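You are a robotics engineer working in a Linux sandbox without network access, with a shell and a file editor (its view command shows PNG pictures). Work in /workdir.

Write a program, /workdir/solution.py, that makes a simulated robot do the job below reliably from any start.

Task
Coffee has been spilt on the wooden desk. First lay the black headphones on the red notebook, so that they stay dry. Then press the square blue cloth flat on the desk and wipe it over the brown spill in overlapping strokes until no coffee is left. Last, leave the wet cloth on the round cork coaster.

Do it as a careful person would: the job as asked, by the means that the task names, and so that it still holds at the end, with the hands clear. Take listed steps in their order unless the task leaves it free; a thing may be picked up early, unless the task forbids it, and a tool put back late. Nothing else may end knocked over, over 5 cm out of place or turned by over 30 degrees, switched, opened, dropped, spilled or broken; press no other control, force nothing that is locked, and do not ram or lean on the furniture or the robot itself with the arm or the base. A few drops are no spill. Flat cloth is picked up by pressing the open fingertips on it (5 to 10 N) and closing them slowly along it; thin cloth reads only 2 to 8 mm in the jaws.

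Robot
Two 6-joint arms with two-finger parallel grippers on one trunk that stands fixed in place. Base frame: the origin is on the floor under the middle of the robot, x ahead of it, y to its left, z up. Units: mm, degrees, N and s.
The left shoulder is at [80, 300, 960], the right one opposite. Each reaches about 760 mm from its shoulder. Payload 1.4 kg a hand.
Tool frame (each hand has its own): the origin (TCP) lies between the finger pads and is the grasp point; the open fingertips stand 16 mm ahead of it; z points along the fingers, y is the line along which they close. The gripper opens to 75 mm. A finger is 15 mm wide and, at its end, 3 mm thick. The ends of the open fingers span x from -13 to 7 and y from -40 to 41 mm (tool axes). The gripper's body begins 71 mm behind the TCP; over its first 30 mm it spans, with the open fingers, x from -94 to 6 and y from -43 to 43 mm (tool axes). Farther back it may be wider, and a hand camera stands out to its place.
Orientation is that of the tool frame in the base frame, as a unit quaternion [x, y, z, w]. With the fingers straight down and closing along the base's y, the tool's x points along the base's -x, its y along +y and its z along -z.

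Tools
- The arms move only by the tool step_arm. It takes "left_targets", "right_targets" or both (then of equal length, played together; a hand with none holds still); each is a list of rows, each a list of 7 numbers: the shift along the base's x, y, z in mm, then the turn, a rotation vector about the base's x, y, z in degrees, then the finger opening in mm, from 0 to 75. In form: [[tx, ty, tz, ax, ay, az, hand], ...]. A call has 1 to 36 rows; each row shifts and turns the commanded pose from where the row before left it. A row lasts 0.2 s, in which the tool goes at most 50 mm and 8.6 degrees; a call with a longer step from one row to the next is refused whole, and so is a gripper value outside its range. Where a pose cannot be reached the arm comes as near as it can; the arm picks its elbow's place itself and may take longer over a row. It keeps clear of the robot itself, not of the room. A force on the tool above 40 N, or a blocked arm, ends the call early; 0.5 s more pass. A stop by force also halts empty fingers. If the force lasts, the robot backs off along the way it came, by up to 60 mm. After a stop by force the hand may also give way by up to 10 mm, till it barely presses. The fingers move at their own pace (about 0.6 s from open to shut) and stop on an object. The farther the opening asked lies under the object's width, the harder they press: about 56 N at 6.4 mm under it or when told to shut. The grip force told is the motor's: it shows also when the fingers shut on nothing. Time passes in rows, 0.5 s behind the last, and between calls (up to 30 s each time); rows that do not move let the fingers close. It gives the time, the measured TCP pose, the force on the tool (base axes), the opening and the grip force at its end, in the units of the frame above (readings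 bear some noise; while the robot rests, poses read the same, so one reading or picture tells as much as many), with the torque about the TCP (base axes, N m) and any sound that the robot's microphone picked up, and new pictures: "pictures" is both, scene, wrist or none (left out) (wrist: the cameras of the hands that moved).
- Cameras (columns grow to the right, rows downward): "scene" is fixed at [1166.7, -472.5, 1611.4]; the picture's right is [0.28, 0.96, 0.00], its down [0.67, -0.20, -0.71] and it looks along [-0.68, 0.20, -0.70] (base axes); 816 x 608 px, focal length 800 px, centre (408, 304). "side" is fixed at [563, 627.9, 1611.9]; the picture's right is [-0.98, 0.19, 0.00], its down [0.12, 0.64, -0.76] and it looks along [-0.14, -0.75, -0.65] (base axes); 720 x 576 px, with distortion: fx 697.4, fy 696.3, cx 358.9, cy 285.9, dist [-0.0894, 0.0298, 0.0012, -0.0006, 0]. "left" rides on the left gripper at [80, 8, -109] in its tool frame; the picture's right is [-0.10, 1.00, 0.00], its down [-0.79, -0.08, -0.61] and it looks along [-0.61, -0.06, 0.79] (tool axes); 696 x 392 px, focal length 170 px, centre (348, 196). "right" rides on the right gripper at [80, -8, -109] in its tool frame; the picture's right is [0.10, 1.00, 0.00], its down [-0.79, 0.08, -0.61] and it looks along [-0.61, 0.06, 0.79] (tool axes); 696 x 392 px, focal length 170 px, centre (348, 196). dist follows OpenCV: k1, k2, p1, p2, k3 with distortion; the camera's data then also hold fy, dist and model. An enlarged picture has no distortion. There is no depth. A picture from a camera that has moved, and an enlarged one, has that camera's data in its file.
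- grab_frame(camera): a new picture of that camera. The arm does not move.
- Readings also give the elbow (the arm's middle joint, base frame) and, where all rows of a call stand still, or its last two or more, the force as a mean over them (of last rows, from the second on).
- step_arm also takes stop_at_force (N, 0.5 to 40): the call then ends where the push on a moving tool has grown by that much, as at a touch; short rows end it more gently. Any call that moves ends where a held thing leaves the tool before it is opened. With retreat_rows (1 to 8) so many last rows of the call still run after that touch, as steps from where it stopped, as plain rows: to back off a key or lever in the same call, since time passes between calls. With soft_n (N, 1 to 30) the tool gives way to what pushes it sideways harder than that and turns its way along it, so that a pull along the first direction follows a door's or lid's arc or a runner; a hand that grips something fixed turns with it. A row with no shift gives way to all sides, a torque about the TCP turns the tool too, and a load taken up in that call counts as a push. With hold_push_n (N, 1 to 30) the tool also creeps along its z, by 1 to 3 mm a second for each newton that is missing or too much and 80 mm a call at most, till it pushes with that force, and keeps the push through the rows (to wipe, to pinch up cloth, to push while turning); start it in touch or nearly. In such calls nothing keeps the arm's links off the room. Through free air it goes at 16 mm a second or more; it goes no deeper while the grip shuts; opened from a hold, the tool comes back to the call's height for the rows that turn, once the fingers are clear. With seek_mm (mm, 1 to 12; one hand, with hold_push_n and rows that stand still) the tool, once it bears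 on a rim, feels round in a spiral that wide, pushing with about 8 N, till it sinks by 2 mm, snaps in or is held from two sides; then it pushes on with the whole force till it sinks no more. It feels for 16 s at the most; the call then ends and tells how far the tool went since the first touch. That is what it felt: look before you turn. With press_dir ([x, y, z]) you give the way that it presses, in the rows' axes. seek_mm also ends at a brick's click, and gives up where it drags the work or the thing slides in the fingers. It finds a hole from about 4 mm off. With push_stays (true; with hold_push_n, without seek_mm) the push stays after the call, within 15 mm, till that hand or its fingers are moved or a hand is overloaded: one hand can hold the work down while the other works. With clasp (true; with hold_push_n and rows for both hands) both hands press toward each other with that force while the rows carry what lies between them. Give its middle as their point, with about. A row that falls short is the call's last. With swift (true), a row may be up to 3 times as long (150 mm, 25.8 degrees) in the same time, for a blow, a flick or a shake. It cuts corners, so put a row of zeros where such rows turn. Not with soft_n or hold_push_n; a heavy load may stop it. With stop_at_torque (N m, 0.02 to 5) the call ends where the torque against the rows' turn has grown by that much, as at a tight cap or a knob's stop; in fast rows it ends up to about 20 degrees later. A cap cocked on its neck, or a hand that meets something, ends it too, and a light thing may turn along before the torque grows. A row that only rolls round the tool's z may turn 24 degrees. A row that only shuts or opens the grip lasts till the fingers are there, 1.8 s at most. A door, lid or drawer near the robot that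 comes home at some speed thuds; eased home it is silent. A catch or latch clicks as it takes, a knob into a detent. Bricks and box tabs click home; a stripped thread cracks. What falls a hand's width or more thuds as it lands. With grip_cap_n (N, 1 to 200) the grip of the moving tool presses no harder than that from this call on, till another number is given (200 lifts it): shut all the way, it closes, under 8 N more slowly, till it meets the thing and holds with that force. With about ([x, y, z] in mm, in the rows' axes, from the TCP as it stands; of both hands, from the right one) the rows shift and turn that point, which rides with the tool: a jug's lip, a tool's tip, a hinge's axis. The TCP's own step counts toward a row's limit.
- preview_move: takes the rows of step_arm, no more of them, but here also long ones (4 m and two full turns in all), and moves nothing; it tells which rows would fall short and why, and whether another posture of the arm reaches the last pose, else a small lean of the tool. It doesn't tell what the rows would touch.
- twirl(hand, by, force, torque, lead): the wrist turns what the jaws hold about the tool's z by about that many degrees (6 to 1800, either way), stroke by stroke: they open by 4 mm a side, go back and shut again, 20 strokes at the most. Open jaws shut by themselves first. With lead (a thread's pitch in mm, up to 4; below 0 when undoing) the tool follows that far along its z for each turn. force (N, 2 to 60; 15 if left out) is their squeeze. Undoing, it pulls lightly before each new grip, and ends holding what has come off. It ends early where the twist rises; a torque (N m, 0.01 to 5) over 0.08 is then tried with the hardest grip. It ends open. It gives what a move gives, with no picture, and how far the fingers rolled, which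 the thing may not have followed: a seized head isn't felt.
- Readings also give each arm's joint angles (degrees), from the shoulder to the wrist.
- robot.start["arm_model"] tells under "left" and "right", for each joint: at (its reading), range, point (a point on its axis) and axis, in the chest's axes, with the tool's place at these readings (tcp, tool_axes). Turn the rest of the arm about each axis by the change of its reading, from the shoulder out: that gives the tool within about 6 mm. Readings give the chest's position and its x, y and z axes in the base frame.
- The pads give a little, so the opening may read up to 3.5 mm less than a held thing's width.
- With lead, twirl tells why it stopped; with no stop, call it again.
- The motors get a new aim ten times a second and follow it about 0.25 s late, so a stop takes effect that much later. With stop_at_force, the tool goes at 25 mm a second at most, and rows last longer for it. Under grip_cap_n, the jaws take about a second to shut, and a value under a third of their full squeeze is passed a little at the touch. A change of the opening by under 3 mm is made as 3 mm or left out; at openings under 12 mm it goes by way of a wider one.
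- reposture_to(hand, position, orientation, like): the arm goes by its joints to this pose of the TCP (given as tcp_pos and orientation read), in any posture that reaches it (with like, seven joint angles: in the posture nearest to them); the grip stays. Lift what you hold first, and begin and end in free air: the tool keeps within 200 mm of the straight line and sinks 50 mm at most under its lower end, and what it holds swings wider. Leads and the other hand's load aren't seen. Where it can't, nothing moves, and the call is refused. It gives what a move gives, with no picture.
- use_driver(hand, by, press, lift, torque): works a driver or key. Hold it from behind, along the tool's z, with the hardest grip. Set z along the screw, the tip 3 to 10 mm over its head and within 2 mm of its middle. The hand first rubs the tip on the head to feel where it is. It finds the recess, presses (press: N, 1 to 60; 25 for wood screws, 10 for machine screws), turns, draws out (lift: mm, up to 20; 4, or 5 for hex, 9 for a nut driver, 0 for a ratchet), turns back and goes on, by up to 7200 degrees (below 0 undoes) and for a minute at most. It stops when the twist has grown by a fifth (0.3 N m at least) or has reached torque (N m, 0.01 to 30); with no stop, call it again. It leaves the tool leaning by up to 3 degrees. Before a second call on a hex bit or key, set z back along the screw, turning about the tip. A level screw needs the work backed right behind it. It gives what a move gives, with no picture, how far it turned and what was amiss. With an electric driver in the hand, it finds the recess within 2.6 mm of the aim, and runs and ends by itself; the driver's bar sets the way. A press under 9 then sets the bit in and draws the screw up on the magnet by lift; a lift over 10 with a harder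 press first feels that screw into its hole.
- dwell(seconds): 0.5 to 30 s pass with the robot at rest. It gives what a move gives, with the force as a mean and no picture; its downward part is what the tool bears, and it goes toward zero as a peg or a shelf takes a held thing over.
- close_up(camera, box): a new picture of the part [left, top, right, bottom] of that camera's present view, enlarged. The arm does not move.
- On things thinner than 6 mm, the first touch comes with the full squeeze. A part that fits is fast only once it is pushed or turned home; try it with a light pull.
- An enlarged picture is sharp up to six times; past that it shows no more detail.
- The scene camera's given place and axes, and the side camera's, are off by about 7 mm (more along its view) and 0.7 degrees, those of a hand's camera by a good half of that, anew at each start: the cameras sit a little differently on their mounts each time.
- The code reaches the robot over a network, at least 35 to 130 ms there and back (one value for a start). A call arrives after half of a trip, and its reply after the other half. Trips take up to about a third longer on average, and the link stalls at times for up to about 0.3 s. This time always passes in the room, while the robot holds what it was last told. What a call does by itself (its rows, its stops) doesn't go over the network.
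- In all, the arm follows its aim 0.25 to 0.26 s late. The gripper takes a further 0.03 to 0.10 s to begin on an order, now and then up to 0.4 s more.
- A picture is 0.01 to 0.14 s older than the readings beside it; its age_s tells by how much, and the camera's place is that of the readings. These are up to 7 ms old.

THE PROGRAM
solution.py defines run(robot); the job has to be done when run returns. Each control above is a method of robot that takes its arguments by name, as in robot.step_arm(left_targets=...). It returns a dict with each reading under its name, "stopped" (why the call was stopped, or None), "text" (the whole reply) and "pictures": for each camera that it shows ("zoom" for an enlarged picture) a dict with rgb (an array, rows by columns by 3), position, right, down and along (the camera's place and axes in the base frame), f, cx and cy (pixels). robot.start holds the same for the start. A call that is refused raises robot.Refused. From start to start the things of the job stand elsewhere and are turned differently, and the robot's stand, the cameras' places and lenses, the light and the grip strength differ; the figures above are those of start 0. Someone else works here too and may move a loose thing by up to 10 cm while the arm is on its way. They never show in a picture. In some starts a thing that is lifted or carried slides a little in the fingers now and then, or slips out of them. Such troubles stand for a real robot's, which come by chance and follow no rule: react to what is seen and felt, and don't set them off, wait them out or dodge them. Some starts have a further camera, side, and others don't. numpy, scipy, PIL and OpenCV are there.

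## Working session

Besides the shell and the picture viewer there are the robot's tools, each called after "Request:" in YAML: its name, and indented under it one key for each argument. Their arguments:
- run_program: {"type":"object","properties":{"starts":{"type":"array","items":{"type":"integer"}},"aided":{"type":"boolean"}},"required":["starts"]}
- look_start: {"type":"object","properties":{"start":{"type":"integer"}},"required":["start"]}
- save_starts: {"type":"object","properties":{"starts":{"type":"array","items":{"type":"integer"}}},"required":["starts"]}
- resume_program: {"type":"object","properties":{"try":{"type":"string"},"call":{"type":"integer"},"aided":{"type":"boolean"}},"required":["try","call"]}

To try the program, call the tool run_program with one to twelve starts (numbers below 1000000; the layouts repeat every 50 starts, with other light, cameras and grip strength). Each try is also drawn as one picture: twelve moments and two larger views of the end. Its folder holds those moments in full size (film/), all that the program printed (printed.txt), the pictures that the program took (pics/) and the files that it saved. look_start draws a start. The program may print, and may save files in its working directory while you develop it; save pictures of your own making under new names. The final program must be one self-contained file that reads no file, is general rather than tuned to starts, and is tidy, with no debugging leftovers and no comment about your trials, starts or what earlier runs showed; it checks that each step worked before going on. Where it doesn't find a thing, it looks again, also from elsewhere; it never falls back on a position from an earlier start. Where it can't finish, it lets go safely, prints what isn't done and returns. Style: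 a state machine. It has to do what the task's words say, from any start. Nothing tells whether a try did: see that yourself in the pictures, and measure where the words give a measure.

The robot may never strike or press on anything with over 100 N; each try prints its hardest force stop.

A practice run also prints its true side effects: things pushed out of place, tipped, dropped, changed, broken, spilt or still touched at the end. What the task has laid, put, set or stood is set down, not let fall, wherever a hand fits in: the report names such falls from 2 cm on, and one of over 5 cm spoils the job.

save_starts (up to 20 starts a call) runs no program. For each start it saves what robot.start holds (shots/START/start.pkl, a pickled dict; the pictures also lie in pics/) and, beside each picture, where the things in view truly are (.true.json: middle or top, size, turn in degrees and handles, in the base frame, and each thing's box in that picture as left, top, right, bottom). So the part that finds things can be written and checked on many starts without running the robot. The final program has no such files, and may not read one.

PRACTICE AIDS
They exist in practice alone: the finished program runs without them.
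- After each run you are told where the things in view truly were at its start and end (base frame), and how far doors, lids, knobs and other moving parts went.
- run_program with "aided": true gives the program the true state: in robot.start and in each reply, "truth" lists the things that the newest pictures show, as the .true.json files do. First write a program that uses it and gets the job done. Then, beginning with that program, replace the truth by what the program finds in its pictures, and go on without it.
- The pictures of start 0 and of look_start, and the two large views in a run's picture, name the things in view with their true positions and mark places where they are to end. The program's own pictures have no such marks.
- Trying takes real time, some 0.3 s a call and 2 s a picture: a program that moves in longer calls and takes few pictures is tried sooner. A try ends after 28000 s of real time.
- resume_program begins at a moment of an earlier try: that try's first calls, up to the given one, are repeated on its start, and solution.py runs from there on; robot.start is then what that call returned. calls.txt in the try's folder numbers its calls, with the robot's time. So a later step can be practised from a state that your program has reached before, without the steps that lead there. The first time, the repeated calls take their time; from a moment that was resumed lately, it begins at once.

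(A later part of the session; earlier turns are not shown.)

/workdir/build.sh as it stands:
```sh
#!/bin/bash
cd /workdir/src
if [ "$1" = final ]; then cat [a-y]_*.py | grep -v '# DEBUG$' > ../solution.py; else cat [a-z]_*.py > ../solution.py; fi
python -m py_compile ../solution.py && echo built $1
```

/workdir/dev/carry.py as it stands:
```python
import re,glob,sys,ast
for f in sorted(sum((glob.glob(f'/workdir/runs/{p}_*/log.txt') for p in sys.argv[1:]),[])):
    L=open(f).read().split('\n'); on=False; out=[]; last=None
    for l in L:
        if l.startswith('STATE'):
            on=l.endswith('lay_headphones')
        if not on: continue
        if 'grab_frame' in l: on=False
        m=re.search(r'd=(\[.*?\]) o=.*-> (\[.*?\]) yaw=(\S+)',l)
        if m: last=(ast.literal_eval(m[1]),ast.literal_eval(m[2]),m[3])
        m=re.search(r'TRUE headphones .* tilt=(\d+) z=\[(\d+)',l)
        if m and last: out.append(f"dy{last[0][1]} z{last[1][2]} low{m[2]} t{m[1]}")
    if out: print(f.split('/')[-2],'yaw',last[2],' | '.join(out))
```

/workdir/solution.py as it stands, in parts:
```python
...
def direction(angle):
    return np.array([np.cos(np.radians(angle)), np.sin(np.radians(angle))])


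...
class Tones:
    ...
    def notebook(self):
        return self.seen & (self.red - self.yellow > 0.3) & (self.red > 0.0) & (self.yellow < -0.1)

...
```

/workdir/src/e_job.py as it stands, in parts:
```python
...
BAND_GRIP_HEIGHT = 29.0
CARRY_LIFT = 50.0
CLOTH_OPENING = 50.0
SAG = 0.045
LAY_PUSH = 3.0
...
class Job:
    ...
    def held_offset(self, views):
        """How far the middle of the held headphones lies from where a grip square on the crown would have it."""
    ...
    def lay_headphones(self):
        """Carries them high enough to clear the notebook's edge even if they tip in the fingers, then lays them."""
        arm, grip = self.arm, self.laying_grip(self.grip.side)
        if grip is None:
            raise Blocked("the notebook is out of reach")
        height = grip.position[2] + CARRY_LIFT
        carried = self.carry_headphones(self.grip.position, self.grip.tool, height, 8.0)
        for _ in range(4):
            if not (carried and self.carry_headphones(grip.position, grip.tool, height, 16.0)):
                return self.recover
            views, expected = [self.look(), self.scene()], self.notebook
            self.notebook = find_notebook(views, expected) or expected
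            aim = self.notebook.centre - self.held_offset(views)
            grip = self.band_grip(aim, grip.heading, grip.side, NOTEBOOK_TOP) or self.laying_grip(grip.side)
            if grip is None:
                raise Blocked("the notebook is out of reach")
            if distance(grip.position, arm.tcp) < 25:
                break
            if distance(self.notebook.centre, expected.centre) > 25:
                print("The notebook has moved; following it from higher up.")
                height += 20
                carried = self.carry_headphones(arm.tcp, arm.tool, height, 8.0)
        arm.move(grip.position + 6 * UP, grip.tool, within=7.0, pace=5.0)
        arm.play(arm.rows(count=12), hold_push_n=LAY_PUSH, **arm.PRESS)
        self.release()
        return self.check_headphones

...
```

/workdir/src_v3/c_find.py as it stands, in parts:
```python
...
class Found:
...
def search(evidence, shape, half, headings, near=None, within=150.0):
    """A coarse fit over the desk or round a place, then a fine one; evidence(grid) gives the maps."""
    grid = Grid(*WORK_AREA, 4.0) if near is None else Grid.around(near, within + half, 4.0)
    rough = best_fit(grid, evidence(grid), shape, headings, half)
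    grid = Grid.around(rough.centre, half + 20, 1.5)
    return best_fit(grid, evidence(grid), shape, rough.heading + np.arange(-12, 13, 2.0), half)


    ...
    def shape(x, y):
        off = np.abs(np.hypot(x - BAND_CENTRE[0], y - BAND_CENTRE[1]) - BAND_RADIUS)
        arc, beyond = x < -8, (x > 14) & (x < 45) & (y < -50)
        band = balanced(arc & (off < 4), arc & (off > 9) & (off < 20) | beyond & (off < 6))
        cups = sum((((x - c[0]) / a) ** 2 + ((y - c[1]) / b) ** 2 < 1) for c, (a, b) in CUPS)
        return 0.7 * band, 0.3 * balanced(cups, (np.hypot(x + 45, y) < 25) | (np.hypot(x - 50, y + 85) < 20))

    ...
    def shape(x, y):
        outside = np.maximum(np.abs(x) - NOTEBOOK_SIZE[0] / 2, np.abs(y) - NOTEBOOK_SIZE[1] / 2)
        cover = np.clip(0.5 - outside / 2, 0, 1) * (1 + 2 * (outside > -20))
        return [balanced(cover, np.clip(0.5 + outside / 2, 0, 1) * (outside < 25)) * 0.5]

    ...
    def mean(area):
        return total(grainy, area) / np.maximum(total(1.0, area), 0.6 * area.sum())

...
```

View /workdir/out/a.png

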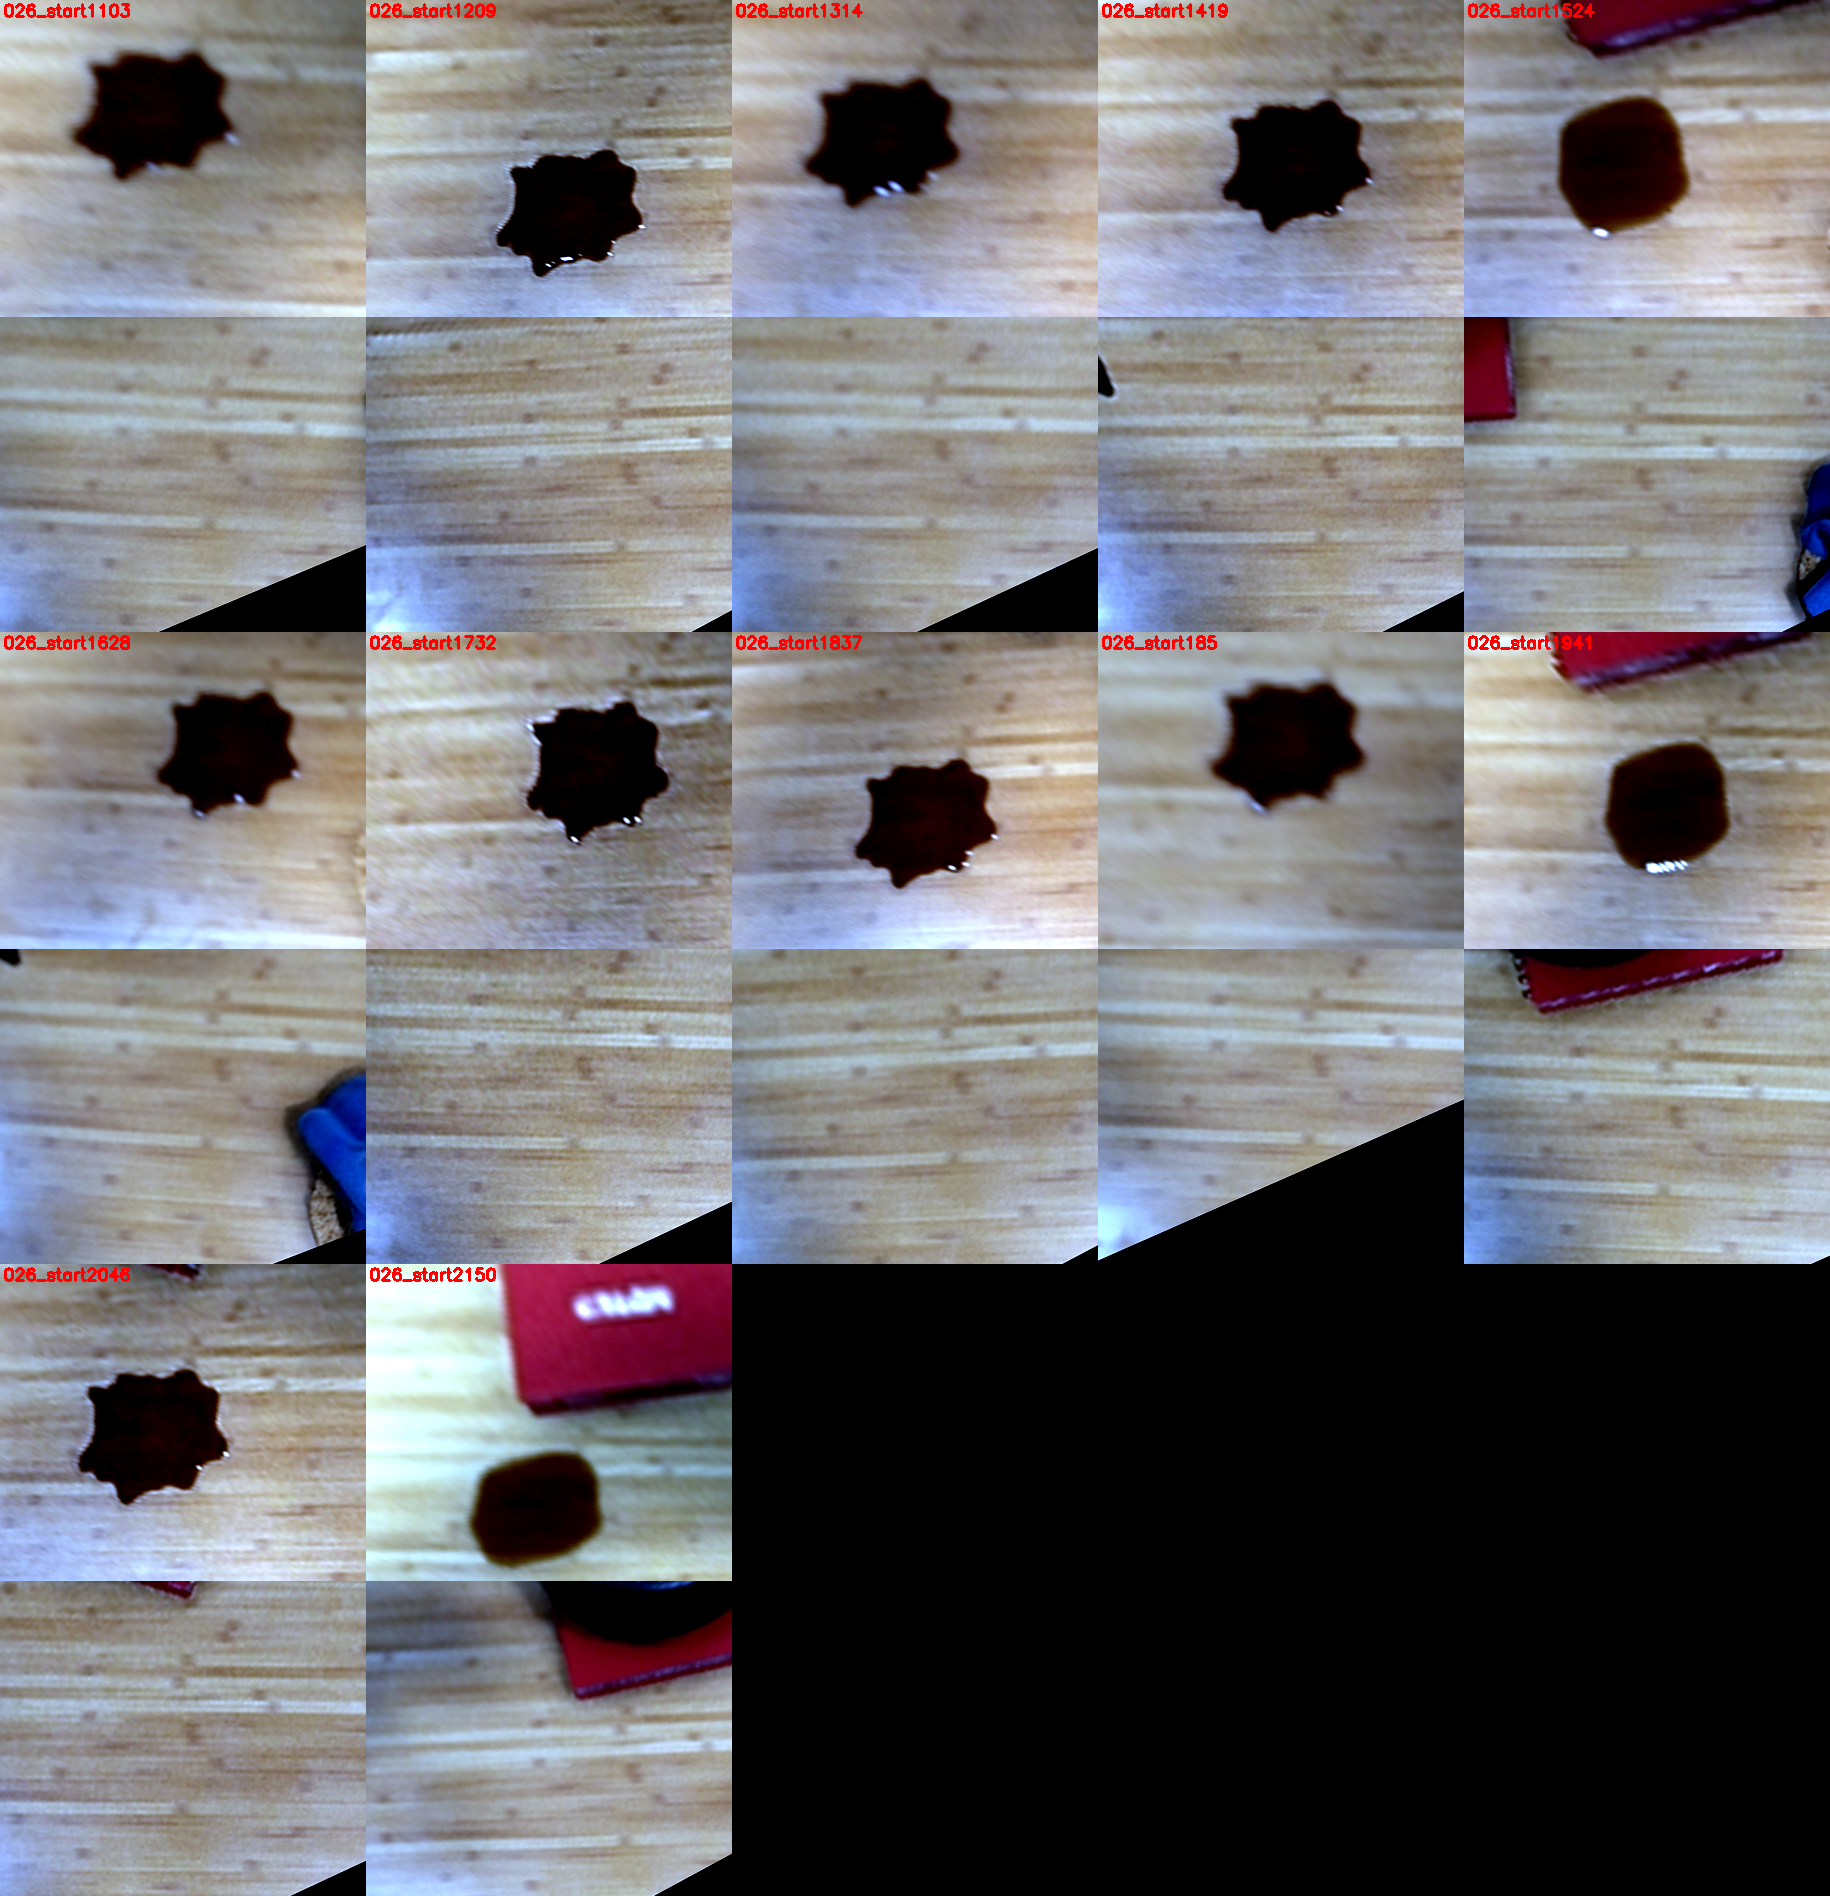

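Request:
run_program:
  starts: [1524,7035,29,10,53,5]
  aided: true

```text
start 1524: the program ran to its end; ended at 164 s after 94 calls; force stops 0; side effects: none; picture: runs/029_start1524/film.png
truly, at the start (base frame, mm): headphones middle [671.0, -445.0, 862.0], turned -90.0 degrees; notebook middle [600.0, -215.0, 826.0], turned -76.0 degrees; cleaning cloth middle [373.0, 98.0, 821.0], its own corners [[263.0, 198.0, 821.0], [276.0, -9.0, 821.0], [475.0, 1.0, 821.0], [462.0, 208.0, 822.0]], 100% lying open; coaster middle [373.0, -355.0, 823.0], turned 172.0 degrees; usb stick middle [536.0, 215.0, 824.0], turned -78.0 degrees; usb stick middle [531.0, 170.0, 824.0], turned -90.0 degrees; memory card middle [535.0, 100.0, 825.0], turned -96.0 degrees; spare windscreen middle [655.0, 260.0, 868.0], turned -90.0 degrees; memory card middle [535.0, 60.0, 825.0], turned -89.0 degrees; pen middle [605.0, 150.0, 825.0], turned -83.0 degrees; card tray middle [535.0, 60.0, 825.0], turned -90.0 degrees; memory card middle [535.0, 20.0, 825.0], turned -82.0 degrees; rechargeable cell middle [675.0, 192.0, 831.0], turned -90.0 degrees; microphone middle [468.0, -786.0, 1200.0], turned to 0.0 degrees (shut 0.0, open 25.0); foam windscreen middle [432.0, -785.0, 1249.0], turned -162.0 degrees; rechargeable cell middle [675.0, 162.0, 831.0], turned -90.0 degrees
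truly, at the end (base frame, mm): headphones middle [610.0, -213.0, 875.0], turned -117.0 degrees; notebook middle [600.0, -215.0, 826.0], turned -76.0 degrees; cleaning cloth middle [373.0, -361.0, 840.0], its own corners [[401.0, -380.0, 835.0], [324.0, -285.0, 821.0], [345.0, -367.0, 827.0], [428.0, -376.0, 823.0]], 28% lying open; coaster middle [373.0, -355.0, 823.0], turned 172.0 degrees
truly, parts that move: microphone turns from 0 (shut) to 25 (open) degrees: 0 at the start, 0 to 0 on the way, 0 at the end; ctrl key slides from 0 (shut) to 2 (open) mm: -0 at the start, -0 to -0 on the way, -0 at the end; fn key slides from 0 (shut) to 2 (open) mm: -0 at the start, -0 to -0 on the way, -0 at the end; shift key slides from 0 (shut) to 2 (open) mm: -0 at the start, -0 to -0 on the way, -0 at the end; alt key slides from 0 (shut) to 2 (open) mm: -0 at the start, -0 to -0 on the way, -0 at the end; caps key slides from 0 (shut) to 2 (open) mm: -0 at the start, -0 to -0 on the way, -0 at the end; letter z key slides from 0 (shut) to 2 (open) mm: -0 at the start, -0 to -0 on the way, -0 at the end; tab key slides from 0 (shut) to 2 (open) mm: -0 at the start, -0 to -0 on the way, -0 at the end
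The job is done.
survey grasp_hea lay_headp check_hea take_clot wipe check_des put_cloth coil_clot check_all

start 7035: the program ran to its end; ended at 189 s after 100 calls; force stops 0; side effects: none; picture: runs/029_start7035/film.png
truly, at the start (base frame, mm): headphones middle [771.0, -345.0, 862.0], turned -90.0 degrees; notebook middle [723.0, -127.0, 826.0], turned 95.0 degrees; cleaning cloth middle [473.0, 198.0, 821.0], its own corners [[363.0, 298.0, 821.0], [376.0, 91.0, 821.0], [575.0, 101.0, 821.0], [562.0, 308.0, 822.0]], 100% lying open; coaster middle [376.0, -297.0, 823.0], turned -112.0 degrees; memory card middle [635.0, 120.0, 825.0], turned -82.0 degrees; memory card middle [635.0, 160.0, 825.0], turned -89.0 degrees; card tray middle [635.0, 160.0, 825.0], turned -90.0 degrees; foam windscreen middle [532.0, -685.0, 1249.0], turned -162.0 degrees; memory card middle [635.0, 200.0, 825.0], turned -96.0 degrees; microphone middle [568.0, -686.0, 1200.0], turned to 0.0 degrees (shut 0.0, open 25.0); usb stick middle [631.0, 270.0, 824.0], turned -90.0 degrees
truly, at the end (base frame, mm): headphones middle [742.0, -131.0, 875.0], turned -102.0 degrees; notebook middle [723.0, -127.0, 826.0], turned 95.0 degrees; cleaning cloth middle [356.0, -297.0, 836.0], its own corners [[371.0, -266.0, 828.0], [315.0, -366.0, 796.0], [340.0, -276.0, 827.0], [420.0, -236.0, 821.0]], 25% lying open; coaster middle [376.0, -297.0, 823.0], turned -112.0 degrees
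truly, parts that move: microphone turns from 0 (shut) to 25 (open) degrees: 0 at the start, 0 to 0 on the way, 0 at the end; ctrl key slides from 0 (shut) to 2 (open) mm: -0 at the start, -0 to -0 on the way, -0 at the end; fn key slides from 0 (shut) to 2 (open) mm: -0 at the start, -0 to -0 on the way, -0 at the end; alt key slides from 0 (shut) to 2 (open) mm: -0 at the start, -0 to -0 on the way, -0 at the end; shift key slides from 0 (shut) to 2 (open) mm: -0 at the start, -0 to -0 on the way, -0 at the end; microphone yoke turns from 0 (shut) to 35 (open) degrees: 0 at the start, 0 to 0 on the way, 0 at the end; caps key slides from 0 (shut) to 2 (open) mm: -0 at the start, -0 to -0 on the way, -0 at the end; tab key slides from 0 (shut) to 2 (open) mm: -0 at the start, -0 to -0 on the way, -0 at the end
The job is done.
survey grasp_hea check_hea grasp_hea lay_headp check_hea take_clot wipe check_des put_cloth coil_clot check_all

start 29: the program ran to its end; ended at 172 s after 93 calls; force stops 0; side effects: none; picture: runs/029_start29/film.png
truly, at the start (base frame, mm): headphones middle [721.0, -445.0, 862.0], turned -90.0 degrees; notebook middle [641.0, -195.0, 826.0], turned -11.0 degrees; cleaning cloth middle [423.0, 98.0, 821.0], its own corners [[313.0, 198.0, 821.0], [326.0, -9.0, 821.0], [525.0, 1.0, 821.0], [512.0, 208.0, 822.0]], 100% lying open; coaster middle [394.0, -365.0, 823.0], turned -9.0 degrees; usb stick middle [586.0, 215.0, 824.0], turned -78.0 degrees; usb stick middle [581.0, 170.0, 824.0], turned -90.0 degrees; memory card middle [585.0, 100.0, 825.0], turned -96.0 degrees; memory card middle [585.0, 60.0, 825.0], turned -89.0 degrees; card tray middle [585.0, 60.0, 825.0], turned -90.0 degrees; pen middle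 [655.0, 150.0, 825.0], turned -83.0 degrees; spare windscreen middle [705.0, 260.0, 868.0], turned -90.0 degrees; memory card middle [585.0, 20.0, 825.0], turned -82.0 degrees
truly, at the end (base frame, mm): headphones middle [653.0, -205.0, 879.0], turned -111.0 degrees; notebook middle [641.0, -195.0, 826.0], turned -11.0 degrees; cleaning cloth middle [396.0, -354.0, 842.0], its own corners [[446.0, -296.0, 822.0], [356.0, -318.0, 828.0], [357.0, -399.0, 827.0], [456.0, -381.0, 822.0]], 24% lying open; coaster middle [394.0, -365.0, 823.0], turned -9.0 degrees
truly, parts that move: microphone turns from 0 (shut) to 25 (open) degrees: 0 at the start, 0 to 0 on the way, 0 at the end; ctrl key slides from 0 (shut) to 2 (open) mm: -0 at the start, -0 to -0 on the way, -0 at the end; fn key slides from 0 (shut) to 2 (open) mm: -0 at the start, -0 to -0 on the way, -0 at the end; shift key slides from 0 (shut) to 2 (open) mm: -0 at the start, -0 to -0 on the way, -0 at the end; alt key slides from 0 (shut) to 2 (open) mm: -0 at the start, -0 to -0 on the way, -0 at the end; caps key slides from 0 (shut) to 2 (open) mm: -0 at the start, -0 to -0 on the way, -0 at the end; tab key slides from 0 (shut) to 2 (open) mm: -0 at the start, -0 to -0 on the way, -0 at the end; tick key slides from 0 (shut) to 2 (open) mm: -0 at the start, -0 to -0 on the way, -0 at the end
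The job is done.
survey grasp_hea lay_headp check_hea take_clot wipe check_des put_cloth coil_clot check_all

start 10: the program ran to its end; ended at 156 s after 86 calls; force stops 0; side effects: none; picture: runs/029_start10/film.png
truly, at the start (base frame, mm): headphones middle [671.0, -445.0, 862.0], turned -90.0 degrees; notebook middle [592.0, -206.0, 826.0], turned -20.0 degrees; cleaning cloth middle [373.0, 98.0, 821.0], its own corners [[263.0, 198.0, 821.0], [276.0, -9.0, 821.0], [475.0, 1.0, 821.0], [462.0, 208.0, 822.0]], 100% lying open; coaster middle [292.0, -469.0, 823.0], turned 172.0 degrees; usb stick middle [536.0, 215.0, 824.0], turned -78.0 degrees; usb stick middle [531.0, 170.0, 824.0], turned -90.0 degrees; memory card middle [535.0, 100.0, 825.0], turned -96.0 degrees; spare windscreen middle [655.0, 260.0, 868.0], turned -90.0 degrees; memory card middle [535.0, 60.0, 825.0], turned -89.0 degrees; pen middle [605.0, 150.0, 825.0], turned -83.0 degrees; card tray middle [535.0, 60.0, 825.0], turned -90.0 degrees; memory card middle [535.0, 20.0, 825.0], turned -82.0 degrees; rechargeable cell middle [675.0, 192.0, 831.0], turned -90.0 degrees; rechargeable cell middle [675.0, 162.0, 831.0], turned -90.0 degrees; cell tray middle [675.0, 145.0, 827.0], turned -90.0 degrees; rechargeable cell middle [675.0, 132.0, 831.0], turned -90.0 degrees
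truly, at the end (base frame, mm): headphones middle [603.0, -206.0, 878.0], turned -106.0 degrees; notebook middle [592.0, -206.0, 826.0], turned -20.0 degrees; cleaning cloth middle [298.0, -471.0, 838.0], its own corners [[338.0, -475.0, 830.0], [280.0, -414.0, 821.0], [289.0, -508.0, 833.0], [317.0, -531.0, 821.0]], 28% lying open; coaster middle [292.0, -469.0, 823.0], turned 172.0 degrees
truly, parts that move: microphone turns from 0 (shut) to 25 (open) degrees: 0 at the start, 0 to 0 on the way, 0 at the end; ctrl key slides from 0 (shut) to 2 (open) mm: -0 at the start, -0 to -0 on the way, -0 at the end; fn key slides from 0 (shut) to 2 (open) mm: -0 at the start, -0 to -0 on the way, -0 at the end; shift key slides from 0 (shut) to 2 (open) mm: -0 at the start, -0 to -0 on the way, -0 at the end; alt key slides from 0 (shut) to 2 (open) mm: -0 at the start, -0 to -0 on the way, -0 at the end; caps key slides from 0 (shut) to 2 (open) mm: -0 at the start, -0 to -0 on the way, -0 at the end; letter z key slides from 0 (shut) to 2 (open) mm: -0 at the start, -0 to -0 on the way, -0 at the end; tab key slides from 0 (shut) to 2 (open) mm: -0 at the start, -0 to -0 on the way, -0 at the end
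The job is done.
survey grasp_hea lay_headp check_hea take_clot wipe check_des put_cloth coil_clot check_all

start 53: the program ran to its end; ended at 175 s after 87 calls; force stops 0; side effects: none; picture: runs/029_start53/film.png
truly, at the start (base frame, mm): headphones middle [721.0, -395.0, 862.0], turned -90.0 degrees; notebook middle [686.0, -125.0, 826.0], turned 85.0 degrees; cleaning cloth middle [423.0, 148.0, 821.0], its own corners [[313.0, 248.0, 821.0], [326.0, 41.0, 821.0], [525.0, 51.0, 821.0], [512.0, 258.0, 822.0]], 100% lying open; coaster middle [449.0, -310.0, 823.0], turned 99.0 degrees; usb stick middle [586.0, 265.0, 824.0], turned -78.0 degrees; usb stick middle [581.0, 220.0, 824.0], turned -90.0 degrees; memory card middle [585.0, 150.0, 825.0], turned -96.0 degrees; memory card middle [585.0, 110.0, 825.0], turned -89.0 degrees; card tray middle [585.0, 110.0, 825.0], turned -90.0 degrees; memory card middle [585.0, 70.0, 825.0], turned -82.0 degrees; pen middle [655.0, 200.0, 825.0], turned -83.0 degrees; foam windscreen middle [482.0, -735.0, 1249.0], turned -162.0 degrees; microphone middle [518.0, -736.0, 1200.0], turned to 0.0 degrees (shut 0.0, open 25.0); spare windscreen middle [705.0, 310.0, 868.0], turned -90.0 degrees
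truly, at the end (base frame, mm): headphones middle [694.0, -142.0, 875.0], turned -120.0 degrees; notebook middle [686.0, -125.0, 826.0], turned 85.0 degrees; cleaning cloth middle [448.0, -318.0, 839.0], its own corners [[502.0, -277.0, 822.0], [374.0, -324.0, 822.0], [439.0, -364.0, 824.0], [457.0, -340.0, 827.0]], 25% lying open; coaster middle [449.0, -310.0, 823.0], turned 100.0 degrees
truly, parts that move: microphone turns from 0 (shut) to 25 (open) degrees: 0 at the start, 0 to 0 on the way, 0 at the end; ctrl key slides from 0 (shut) to 2 (open) mm: -0 at the start, -0 to -0 on the way, -0 at the end; fn key slides from 0 (shut) to 2 (open) mm: -0 at the start, -0 to -0 on the way, -0 at the end; alt key slides from 0 (shut) to 2 (open) mm: -0 at the start, -0 to -0 on the way, -0 at the end; shift key slides from 0 (shut) to 2 (open) mm: -0 at the start, -0 to -0 on the way, -0 at the end; letter z key slides from 0 (shut) to 2 (open) mm: -0 at the start, -0 to -0 on the way, -0 at the end; caps key slides from 0 (shut) to 2 (open) mm: -0 at the start, -0 to -0 on the way, -0 at the end; letter x key slides from 0 (shut) to 2 (open) mm: -0 at the start, -0 to -0 on the way, -0 at the end
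The job is done.
survey grasp_hea lay_headp check_hea take_clot wipe check_des put_cloth coil_clot check_all

start 5: the program ran to its end; ended at 189 s after 97 calls; force stops 0; side effects: none; picture: runs/029_start5/film.png
truly, at the start (base frame, mm): headphones middle [671.0, -445.0, 862.0], turned -90.0 degrees; notebook middle [594.0, -161.0, 826.0], turned 178.0 degrees; cleaning cloth middle [373.0, 98.0, 821.0], its own corners [[263.0, 198.0, 821.0], [276.0, -9.0, 821.0], [475.0, 2.0, 821.0], [462.0, 208.0, 822.0]], 100% lying open; coaster middle [392.0, -570.0, 823.0], turned 9.0 degrees; usb stick middle [535.0, 215.0, 824.0], turned -78.0 degrees; usb stick middle [531.0, 170.0, 824.0], turned -90.0 degrees; memory card middle [535.0, 100.0, 825.0], turned -96.0 degrees; spare windscreen middle [655.0, 260.0, 868.0], turned -90.0 degrees; memory card middle [535.0, 60.0, 825.0], turned -89.0 degrees; card tray middle [535.0, 60.0, 825.0], turned -90.0 degrees; pen middle [605.0, 150.0, 825.0], turned -83.0 degrees; memory card middle [535.0, 20.0, 825.0], turned -82.0 degrees; rechargeable cell middle [675.0, 192.0, 831.0], turned -90.0 degrees; rechargeable cell middle [675.0, 162.0, 831.0], turned -90.0 degrees; cell tray middle [675.0, 145.0, 827.0], turned -90.0 degrees; rechargeable cell middle [675.0, 132.0, 831.0], turned -90.0 degrees
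truly, at the end (base frame, mm): headphones middle [602.0, -176.0, 875.0], turned -124.0 degrees; notebook middle [594.0, -161.0, 826.0], turned 178.0 degrees; cleaning cloth middle [410.0, -580.0, 834.0], its own corners [[489.0, -602.0, 822.0], [428.0, -530.0, 821.0], [379.0, -571.0, 827.0], [404.0, -640.0, 821.0]], 30% lying open; coaster middle [392.0, -570.0, 823.0], turned 9.0 degrees
truly, parts that move: microphone turns from 0 (shut) to 25 (open) degrees: 0 at the start, 0 to 0 on the way, 0 at the end; ctrl key slides from 0 (shut) to 2 (open) mm: -0 at the start, -0 to -0 on the way, -0 at the end; fn key slides from 0 (shut) to 2 (open) mm: -0 at the start, -0 to -0 on the way, -0 at the end; shift key slides from 0 (shut) to 2 (open) mm: -0 at the start, -0 to -0 on the way, -0 at the end; alt key slides from 0 (shut) to 2 (open) mm: -0 at the start, -0 to -0 on the way, -0 at the end; caps key slides from 0 (shut) to 2 (open) mm: -0 at the start, -0 to -0 on the way, -0 at the end; letter z key slides from 0 (shut) to 2 (open) mm: -0 at the start, -0 to -0 on the way, -0 at the end; tab key slides from 0 (shut) to 2 (open) mm: -0 at the start, -0 to -0 on the way, -0 at the end
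The job is done.
survey grasp_hea lay_headp check_hea take_clot wipe check_des put_cloth coil_clot check_all
```

```bash
cd /workdir; python dev/carry.py 029; for s in 29 10; do echo == $s; sed -n '/STATE lay_head/,/STATE take_cloth/p' runs/029_start$s/log.txt | tail -26 | cut -c1-150; grep "TRUE headphones" runs/029_start$s/log.txt | tail -1; done; echo == 7035; sed -n '/STATE grasp_head/,/STATE check_head/p' runs/029_start7035/log.txt | head -26 | tail -14 | cut -c1-220
```

```text
029_start10 yaw 88 dy1 z899 low871 t7 | dy-1 z896 low867 t8 | dy-1 z912 low883 t10 | dy231 z932 low900 t3 | dy9 z915 low879 t4
029_start1524 yaw 85 dy0 z896 low866 t6 | dy1 z906 low875 t7 | dy235 z931 low905 t5 | dy6 z916 low893 t2
029_start29 yaw -89 dy1 z878 low848 t19 | dy-2 z915 low887 t23 | dy240 z933 low902 t5 | dy10 z915 low880 t7
029_start5 yaw -98 dy-3 z884 low855 t18 | dy-1 z909 low882 t22 | dy287 z933 low895 t6 | dy12 z916 low873 t7
029_start53 yaw -95 dy0 z877 low838 t17 | dy-2 z916 low878 t23 | dy272 z929 low884 t16 | dy11 z918 low870 t16
029_start7035 yaw -85 dy-1 z894 low858 t29 | dy-1 z901 low863 t31 | dy0 z915 low878 t33 | dy213 z932 low889 t26 | dy9 z919 low876 t25
== 29
      find_headphones: [639.7, -165.4] h=-24 s=0.49
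      held_offset [0.5, 23.5]
   22 t=35.2 n=11 d=[-3, -14, -49] o=0 -> [537, -200, 869] yaw=-87 lean=[2.9, 0.8] F=[0, 0, -2] gap=9.5  
      TRUE headphones [638.0, -210.0, 883.0] yaw=-85.0 tilt=7 z=[831.0, 935.0]
   23 t=36.4 n=2 d=[1, -7, 0] o=0 -> [539, -207, 869] yaw=-87 lean=[3.0, 0.7] F=[8, 1, 0] gap=9.5  
      TRUE headphones [639.0, -217.0, 883.0] yaw=-85.0 tilt=6 z=[831.0, 935.0]
   24 t=39.4 n=12 d=[0, 0, 0] o=0 -> [540, -207, 867] yaw=-87 lean=[3.3, 0.7] F=[7, 0, 2] gap=9.5 [3.0] 
      TRUE headphones [640.0, -217.0, 883.0] yaw=-85.0 tilt=7 z=[830.0, 937.0]
   25 t=40.5 n=2 d=[0, 0, 0] o=0 -> [542, -207, 863] yaw=-87 lean=[4.0, 0.9] F=[-7, 0, -1] gap=10.4  
      TRUE headphones [643.0, -216.0, 876.0] yaw=-86.0 tilt=1 z=[832.0, 920.0]
   26 t=41.4 n=2 d=[0, 0, 0] o=0 -> [542, -207, 863] yaw=-87 lean=[4.2, 1.0] F=[2, 0, 0] gap=10.6  
      TRUE headphones [644.0, -216.0, 875.0] yaw=-86.0 tilt=1 z=[832.0, 918.0]
   27 t=42.4 n=2 d=[0, 0, 0] o=0 -> [542, -207, 863] yaw=-87 lean=[4.2, 1.0] F=[2, 0, 1] gap=10.6  
   28 t=43.4 n=1 d=[0, 0, 0] o=24 -> [546, -205, 863] yaw=-87 lean=[5.0, 1.7] F=[4, 1, 1] gap=23.8  
      TRUE headphones [649.0, -214.0, 878.0] yaw=-91.0 tilt=8 z=[823.0, 934.0]
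   29 t=45.2 n=6 d=[0, 0, 32] o=45 -> [547, -204, 893] yaw=-87 lean=[5.2, 2.0] F=[-2, 0, -2] gap=44.5  
      TRUE headphones [653.0, -205.0, 879.0] yaw=-111.0 tilt=9 z=[822.0, 935.0]
   30 t=46.8 n=5 d=[-6, -2, 62] o=45 -> [542, -203, 953] yaw=-86 lean=[7.6, 2.8] F=[11, 1, 3] gap=44.5  
STATE check_headphones
   31 grab_frame ['right']
      fix [-2.0, -0.6, 5.0, -8.6, 15.3, -10.5] (111, 142)
   32 grab_frame ['scene']
      find_notebook: [641.0, -181.0] h=78 s=0.66
      find_headphones: [656.0, -192.0] h=-24 s=0.71
      find_headphones: [653.5, -193.0] h=-26 s=0.64
STATE take_cloth_to_wipe
      TRUE headphones [653.0, -205.0, 879.0] yaw=-111.0 tilt=9 z=[822.0, 935.0]
== 10
      fix [-0.8, -2.5, 2.5, 15.8, -5.0, -5.9] (159, 161)
   19 grab_frame ['scene']
      find_notebook: [611.5, -219.5] h=68 s=0.77
      find_headphones: [611.0, -218.3] h=0 s=0.61
      held_offset [1.5, 4.0]
   20 t=31.9 n=9 d=[0, -3, -44] o=0 -> [511, -218, 868] yaw=88 lean=[0.2, 0.3] F=[0, -2, 0] gap=9.0  
      TRUE headphones [595.0, -210.0, 882.0] yaw=-88.0 tilt=4 z=[834.0, 931.0]
   21 t=34.8 n=12 d=[0, 0, 0] o=0 -> [514, -219, 862] yaw=88 lean=[1.4, -0.1] F=[-1, 0, 2] gap=9.0 [3.0] 
      TRUE headphones [598.0, -211.0, 879.0] yaw=-88.0 tilt=3 z=[832.0, 925.0]
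   22 t=35.8 n=2 d=[0, 0, 0] o=0 -> [515, -219, 860] yaw=88 lean=[1.5, 0.0] F=[0, 0, 1] gap=9.3  
      TRUE headphones [599.0, -211.0, 877.0] yaw=-88.0 tilt=2 z=[832.0, 921.0]
   23 t=36.8 n=2 d=[0, 0, 0] o=0 -> [515, -219, 859] yaw=88 lean=[1.4, -0.1] F=[-2, 0, 0] gap=9.6  
      TRUE headphones [599.0, -211.0, 875.0] yaw=-88.0 tilt=0 z=[833.0, 917.0]
   24 t=37.8 n=2 d=[0, 0, 0] o=0 -> [515, -219, 859] yaw=88 lean=[1.4, -0.1] F=[-2, -1, 1] gap=9.6  
   25 t=38.8 n=1 d=[0, 0, 0] o=24 -> [518, -218, 859] yaw=89 lean=[2.0, 0.2] F=[-5, -2, 0] gap=23.5  
      TRUE headphones [603.0, -206.0, 878.0] yaw=-106.0 tilt=7 z=[824.0, 932.0]
   26 t=40.5 n=6 d=[0, 0, 35] o=45 -> [519, -216, 884] yaw=89 lean=[1.7, 0.3] F=[3, 0, -1] gap=44.7  
   27 t=42.3 n=6 d=[-2, 0, 71] o=45 -> [520, -216, 951] yaw=90 lean=[7.1, 2.0] F=[8, 2, -1] gap=44.7  
STATE check_headphones
   28 grab_frame ['right']
      fix [-1.1, -2.7, 2.5, 16.2, -3.5, -4.6] (167, 168)
   29 grab_frame ['scene']
      find_notebook: [611.0, -217.5] h=68 s=0.67
      find_headphones: [617.5, -209.5] h=-26 s=0.56
      find_headphones: [617.5, -212.0] h=-26 s=0.55
STATE take_cloth_to_wipe
      TRUE headphones [603.0, -206.0, 878.0] yaw=-106.0 tilt=7 z=[824.0, 932.0]
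== 7035
   12 t=17.8 n=8 d=[22, -4, -33] o=58 -> [686, -334, 858] yaw=-94 lean=[27.9, -1.7] F=[5, -1, -1] gap=58.9 [16] STOP stopped in row 8 (right hand): the force on the tool changed by as much as was asked; the commanded pos
      TEXT stopped in row 8 (right hand): the force on the tool changed by as much as was asked; the commanded pose now lies on the row's line, as far along as the tool got
   13 t=19.6 n=6 d=[0, 0, 35] o=58 -> [683, -334, 886] yaw=-94 lean=[27.3, -1.7] F=[-8, 2, -2] gap=58.9  
   14 t=21.6 n=7 d=[-37, 2, 69] o=58 -> [650, -331, 960] yaw=-94 lean=[28.0, -1.7] F=[8, -1, 1] gap=58.9  
STATE check_headphones
STATE grasp_headphones
   17 t=23.7 n=1 d=[-2, -7, -28] o=58 -> [645, -337, 929] yaw=-91 lean=[28.0, -1.7] F=[12, -1, 2] gap=58.9  
   18 grab_frame ['right']
      fix [-0.7, 0.8, 1.9, 11.1, 7.2, 0.1] (102, 117)
      find_headphones: [789.0, -339.0] h=-2 s=0.59
      find_headphones: [793.0, -340.0] h=0 s=0.67
   19 t=25.6 n=3 d=[26, -1, -37] o=58 -> [671, -340, 908] yaw=-91 lean=[32.3, -1.9] F=[-9, 2, 1] gap=58.9  
   20 t=26.6 n=2 d=[-1, 2, -16] o=58 -> [670, -339, 887] yaw=-91 lean=[30.8, -1.9] F=[-8, 0, 1] gap=58.9  
   21 grab_frame ['right']
```

```bash
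cd /workdir; python - <<'E'
import cv2,numpy as np,glob
ims=[]
for s in (29,10,53):
    f=sorted(glob.glob(f'/workdir/runs/029_start{s}/pics/*zoom*.png'))[-1]
    im=cv2.imread(f); im=cv2.resize(im,(640,int(640*im.shape[0]/im.shape[1])),interpolation=cv2.INTER_AREA)
    im=(255*(im/255.)**.7).astype('u1'); cv2.putText(im,str(s),(3,16),0,.55,(0,255,255),2); ims.append(im)
h=min(i.shape[0] for i in ims); cv2.imwrite('/workdir/out/a.png',np.hstack([i[-h:] for i in ims]))
E
```

```text
(no output)
```

View /workdir/out/a.png

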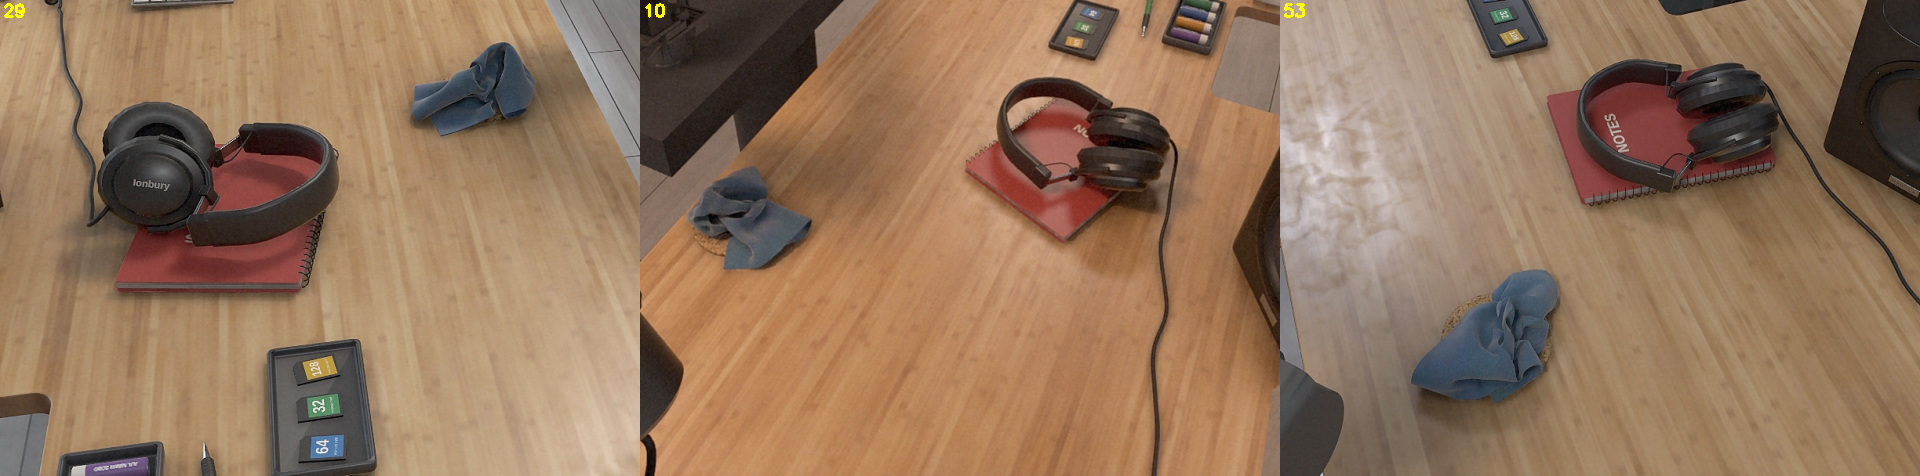

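```bash
cd /workdir; cat > dev/drift.py <<'E'
import re,glob,sys,ast,numpy as np
R=[]
for f in sorted(sum((glob.glob(f'/workdir/runs/{p}_*/log.txt') for p in sys.argv[1:]),[])):
    T=open(f).read()
    nb=re.findall(r'TRUE notebook (\[.*?\]) yaw=(\S+)',T); hp=re.findall(r'TRUE headphones (\[.*?\]) yaw=(\S+) tilt=(\d+)',T)
    if not nb or 'STATE wipe' not in T: continue
    n=np.array(ast.literal_eval(nb[-1][0])); h=np.array(ast.literal_eval(hp[-1][0])); ny=float(nb[-1][1])
    pre=T[:T.index('[3.0]')] if '[3.0]' in T else T
    p=np.array(ast.literal_eval(re.findall(r'TRUE headphones (\[.*?\])',pre)[-1]))
    sp=np.array(ast.literal_eval(re.search(r'find_spill: (\[.*?\])',T)[1])); ne=np.array(ast.literal_eval(re.search(r'find_notebook: (\[.*?\])',T)[1]))
    R.append((f.split('/')[-2],abs(np.cos(np.radians(ny))),*(p-n)[:2],*(h-n)[:2],float(hp[-1][1]),int(hp[-1][2]),*(sp-ne)))
R.sort(key=lambda r:r[1])
for r in R:
    if r[1]>.6 or r[7]>2 or len(R)<15: print(r[0],'cross %.2f  laid %d %d  end %d %d yaw %d tilt %d  spill %d %d'%r[1:])
A=np.array([r[1:] for r in R]); print(len(A),A.mean(0).round(1),A.std(0).round(1), 'nearest spill dx',A[:,7].max())
E
python dev/drift.py 016 018 019 020 025 029
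```

```text
016_start23 cross 0.03  laid -1 -3  end 9 4 yaw -105 tilt 9  spill -175 46
020_start66 cross 0.03  laid -4 -3  end 0 -3 yaw -103 tilt 3  spill -175 -23
020_start52 cross 0.07  laid -8 -21  end 4 -13 yaw -117 tilt 3  spill -222 15
020_start71 cross 0.07  laid -5 -11  end 18 -3 yaw -114 tilt 3  spill -241 -27
019_start53 cross 0.09  laid -6 -27  end 8 -20 yaw -123 tilt 3  spill -211 -2
020_start103 cross 0.09  laid -11 -1  end 5 4 yaw -82 tilt 3  spill -214 -9
025_start53 cross 0.09  laid -5 -27  end 10 -18 yaw -125 tilt 3  spill -211 -2
029_start53 cross 0.09  laid -7 -22  end 8 -17 yaw -120 tilt 3  spill -211 -2
025_start135 cross 0.09  laid -14 -3  end 8 8 yaw -99 tilt 3  spill -200 48
025_start35 cross 0.09  laid -13 -1  end 10 -8 yaw -86 tilt 3  spill -195 45
025_start7035 cross 0.09  laid -12 -19  end 1 -20 yaw -109 tilt 3  spill -200 40
025_start85 cross 0.09  laid -21 1  end 4 8 yaw -64 tilt 3  spill -202 45
029_start7035 cross 0.09  laid -8 -1  end 19 -4 yaw -102 tilt 3  spill -200 40
020_start76 cross 0.10  laid 0 1  end 3 8 yaw -109 tilt 3  spill -179 59
016_start13 cross 0.16  laid -7 -7  end 7 -3 yaw -110 tilt 3  spill -238 -13
025_start82 cross 0.17  laid -4 1  end 7 -1 yaw -111 tilt 3  spill -209 33
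016_start15 cross 0.19  laid -2 4  end 2 12 yaw -106 tilt 3  spill -200 13
020_start50 cross 0.19  laid -7 3  end 9 11 yaw -100 tilt 3  spill -178 48
016_start24 cross 0.24  laid -3 3  end 1 13 yaw -106 tilt 3  spill -175 39
020_start58 cross 0.24  laid 1 2  end 12 7 yaw -104 tilt 9  spill -184 -5
029_start1524 cross 0.24  laid 4 -3  end 10 2 yaw -117 tilt 3  spill -178 35
018_start25 cross 0.34  laid -6 -4  end 4 0 yaw -61 tilt 3  spill -206 -35
016_start22 cross 0.69  laid -5 -3  end 2 8 yaw -121 tilt 3  spill -218 -2
019_start72 cross 0.69  laid -3 0  end 1 3 yaw -94 tilt 3  spill -215 3
016_start12 cross 0.91  laid -10 -3  end 12 8 yaw -122 tilt 3  spill -221 -18
020_start56 cross 0.91  laid -3 -5  end 2 2 yaw -101 tilt 3  spill -248 -17
029_start10 cross 0.94  laid 3 -4  end 11 0 yaw -106 tilt 7  spill -170 29
020_start54 cross 0.97  laid 1 -19  end 7 -17 yaw -114 tilt 3  spill -165 -16
018_start29 cross 0.98  laid 0 -32  end 6 -22 yaw -108 tilt 3  spill -165 9
029_start29 cross 0.98  laid -2 -22  end 12 -10 yaw -111 tilt 9  spill -165 9
016_start17 cross 0.99  laid -1 -5  end 9 -3 yaw -80 tilt 9  spill -191 51
016_start19 cross 0.99  laid -6 -4  end 1 5 yaw -98 tilt 8  spill -221 27
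020_start51 cross 1.00  laid -9 6  end 9 4 yaw -69 tilt 3  spill -217 -17
018_start27 cross 1.00  laid -1 -11  end 6 -8 yaw -111 tilt 3  spill -193 -31
018_start28 cross 1.00  laid -3 2  end 0 7 yaw -101 tilt 3  spill -174 2
019_start78 cross 1.00  laid -3 -5  end 2 0 yaw -94 tilt 3  spill -174 3
029_start5 cross 1.00  laid -2 -18  end 8 -15 yaw -124 tilt 3  spill -171 -16
37 [   0.5   -4.9   -7.1    6.7   -1.9 -103.4    3.9 -198.1   11. ] [ 0.4  5.   9.9  4.6 10.  15.8  2.1 22.4 27.3] nearest spill dx -165.0
```

```bash
cd /workdir; cat > dev/held.py <<'E'
import re,glob,sys,ast,numpy as np
R=[]
for f in sorted(sum((glob.glob(f'/workdir/runs/{p}_*/log.txt') for p in sys.argv[1:]),[])):
    T=open(f).read()
    if '[3.0]' not in T or 'held_offset' not in T: continue
    pre=T[:T.index('[3.0]')]
    n=np.array(ast.literal_eval(re.findall(r'TRUE notebook (\[.*?\])',pre)[-1]))
    p=np.array(ast.literal_eval(re.findall(r'TRUE headphones (\[.*?\])',pre)[-1]))
    ho=np.array(ast.literal_eval(re.findall(r'held_offset (\[.*?\])',pre)[-1]))
    yaw=float(re.findall(r'\] yaw=(\S+) lean',pre)[-1])
    R.append((yaw,*ho,*((p-n)[:2]+ho)))
A=np.array(R)
for name,m in (('side+',A[:,0]>0),('side-',A[:,0]<0)):
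    B=A[m]; print(name,len(B))
    print(' est y ',B[:,2].round().astype(int).tolist()); print(' true y',B[:,4].round().astype(int).tolist())
    print(' est x ',B[:,1].round().astype(int).tolist()); print(' true x',B[:,3].round().astype(int).tolist())
for g in (0,.3,.5,.7,1): e=A[:,3:5]-g*A[:,1:3]; print(g,'rms',np.sqrt((e**2).mean(0)).round(1),'max',np.abs(e).max(0).round())
E
python dev/held.py 016 018 019 020 024 025 029
```

```text
side+ 19
 est y  [11, 22, 0, 4, 18, 2, 20, 11, 3, -1, 16, 7, 6, 7, 0, -2, -6, 4, 8]
 true y [15, 16, -4, 2, 20, -2, 22, 11, 2, 2, 22, 2, 8, 4, -7, -4, -6, 0, 5]
 est x  [2, 2, 2, 2, -1, 0, 2, 2, 3, 0, -4, 4, 2, -2, 0, -5, 14, 2, -2]
 true x [0, 0, -4, 0, -4, -6, -2, -2, -8, -7, -13, 1, 2, -6, 3, -18, -8, 4, 2]
side- 21
 est y  [-9, -16, -8, 0, 35, 0, 10, 7, 14, -5, -20, -6, -17, -6, 0, 10, -18, 24, -18, -34, -18]
 true y [-12, -22, -11, -11, 3, -27, 4, -14, -6, -16, -19, -8, -37, -10, -27, -8, -18, 2, -36, -56, -20]
 est x  [4, 2, 3, 0, 2, 0, -4, 6, -1, 8, 0, 2, 2, 2, 0, 8, 4, 0, 0, 8, -2]
 true x [-6, -6, -2, -1, 2, -6, -7, -2, 0, 3, 0, -10, -14, -12, -5, -4, 0, -2, -2, 1, -10]
0 rms [ 6.3 17.5] max [18. 56.]
0.3 rms [ 6.4 14.8] max [16. 46.]
0.5 rms [ 6.6 13.4] max [16. 39.]
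0.7 rms [ 6.9 12.5] max [17. 32.]
1 rms [ 7.4 12.2] max [21. 32.]
```

```bash
cd /workdir; python - <<'E'
p='src/e_job.py'; s=open(p).read()
s=s.replace("CARRY_LIFT = 50.0\n","CARRY_LIFT = 50.0\nCUP_ROLL = 8.0\n")
old="aim = self.notebook.centre - self.held_offset(views)\n"
assert old in s
s=s.replace(old,"aim = self.notebook.centre - self.held_offset(views) - CUP_ROLL * direction(grip.heading)\n")
open(p,'w').write(s)
E
./build.sh final; awk 'length>120' solution.py; cp solution.py final_v5.py
```

```text
built final
```

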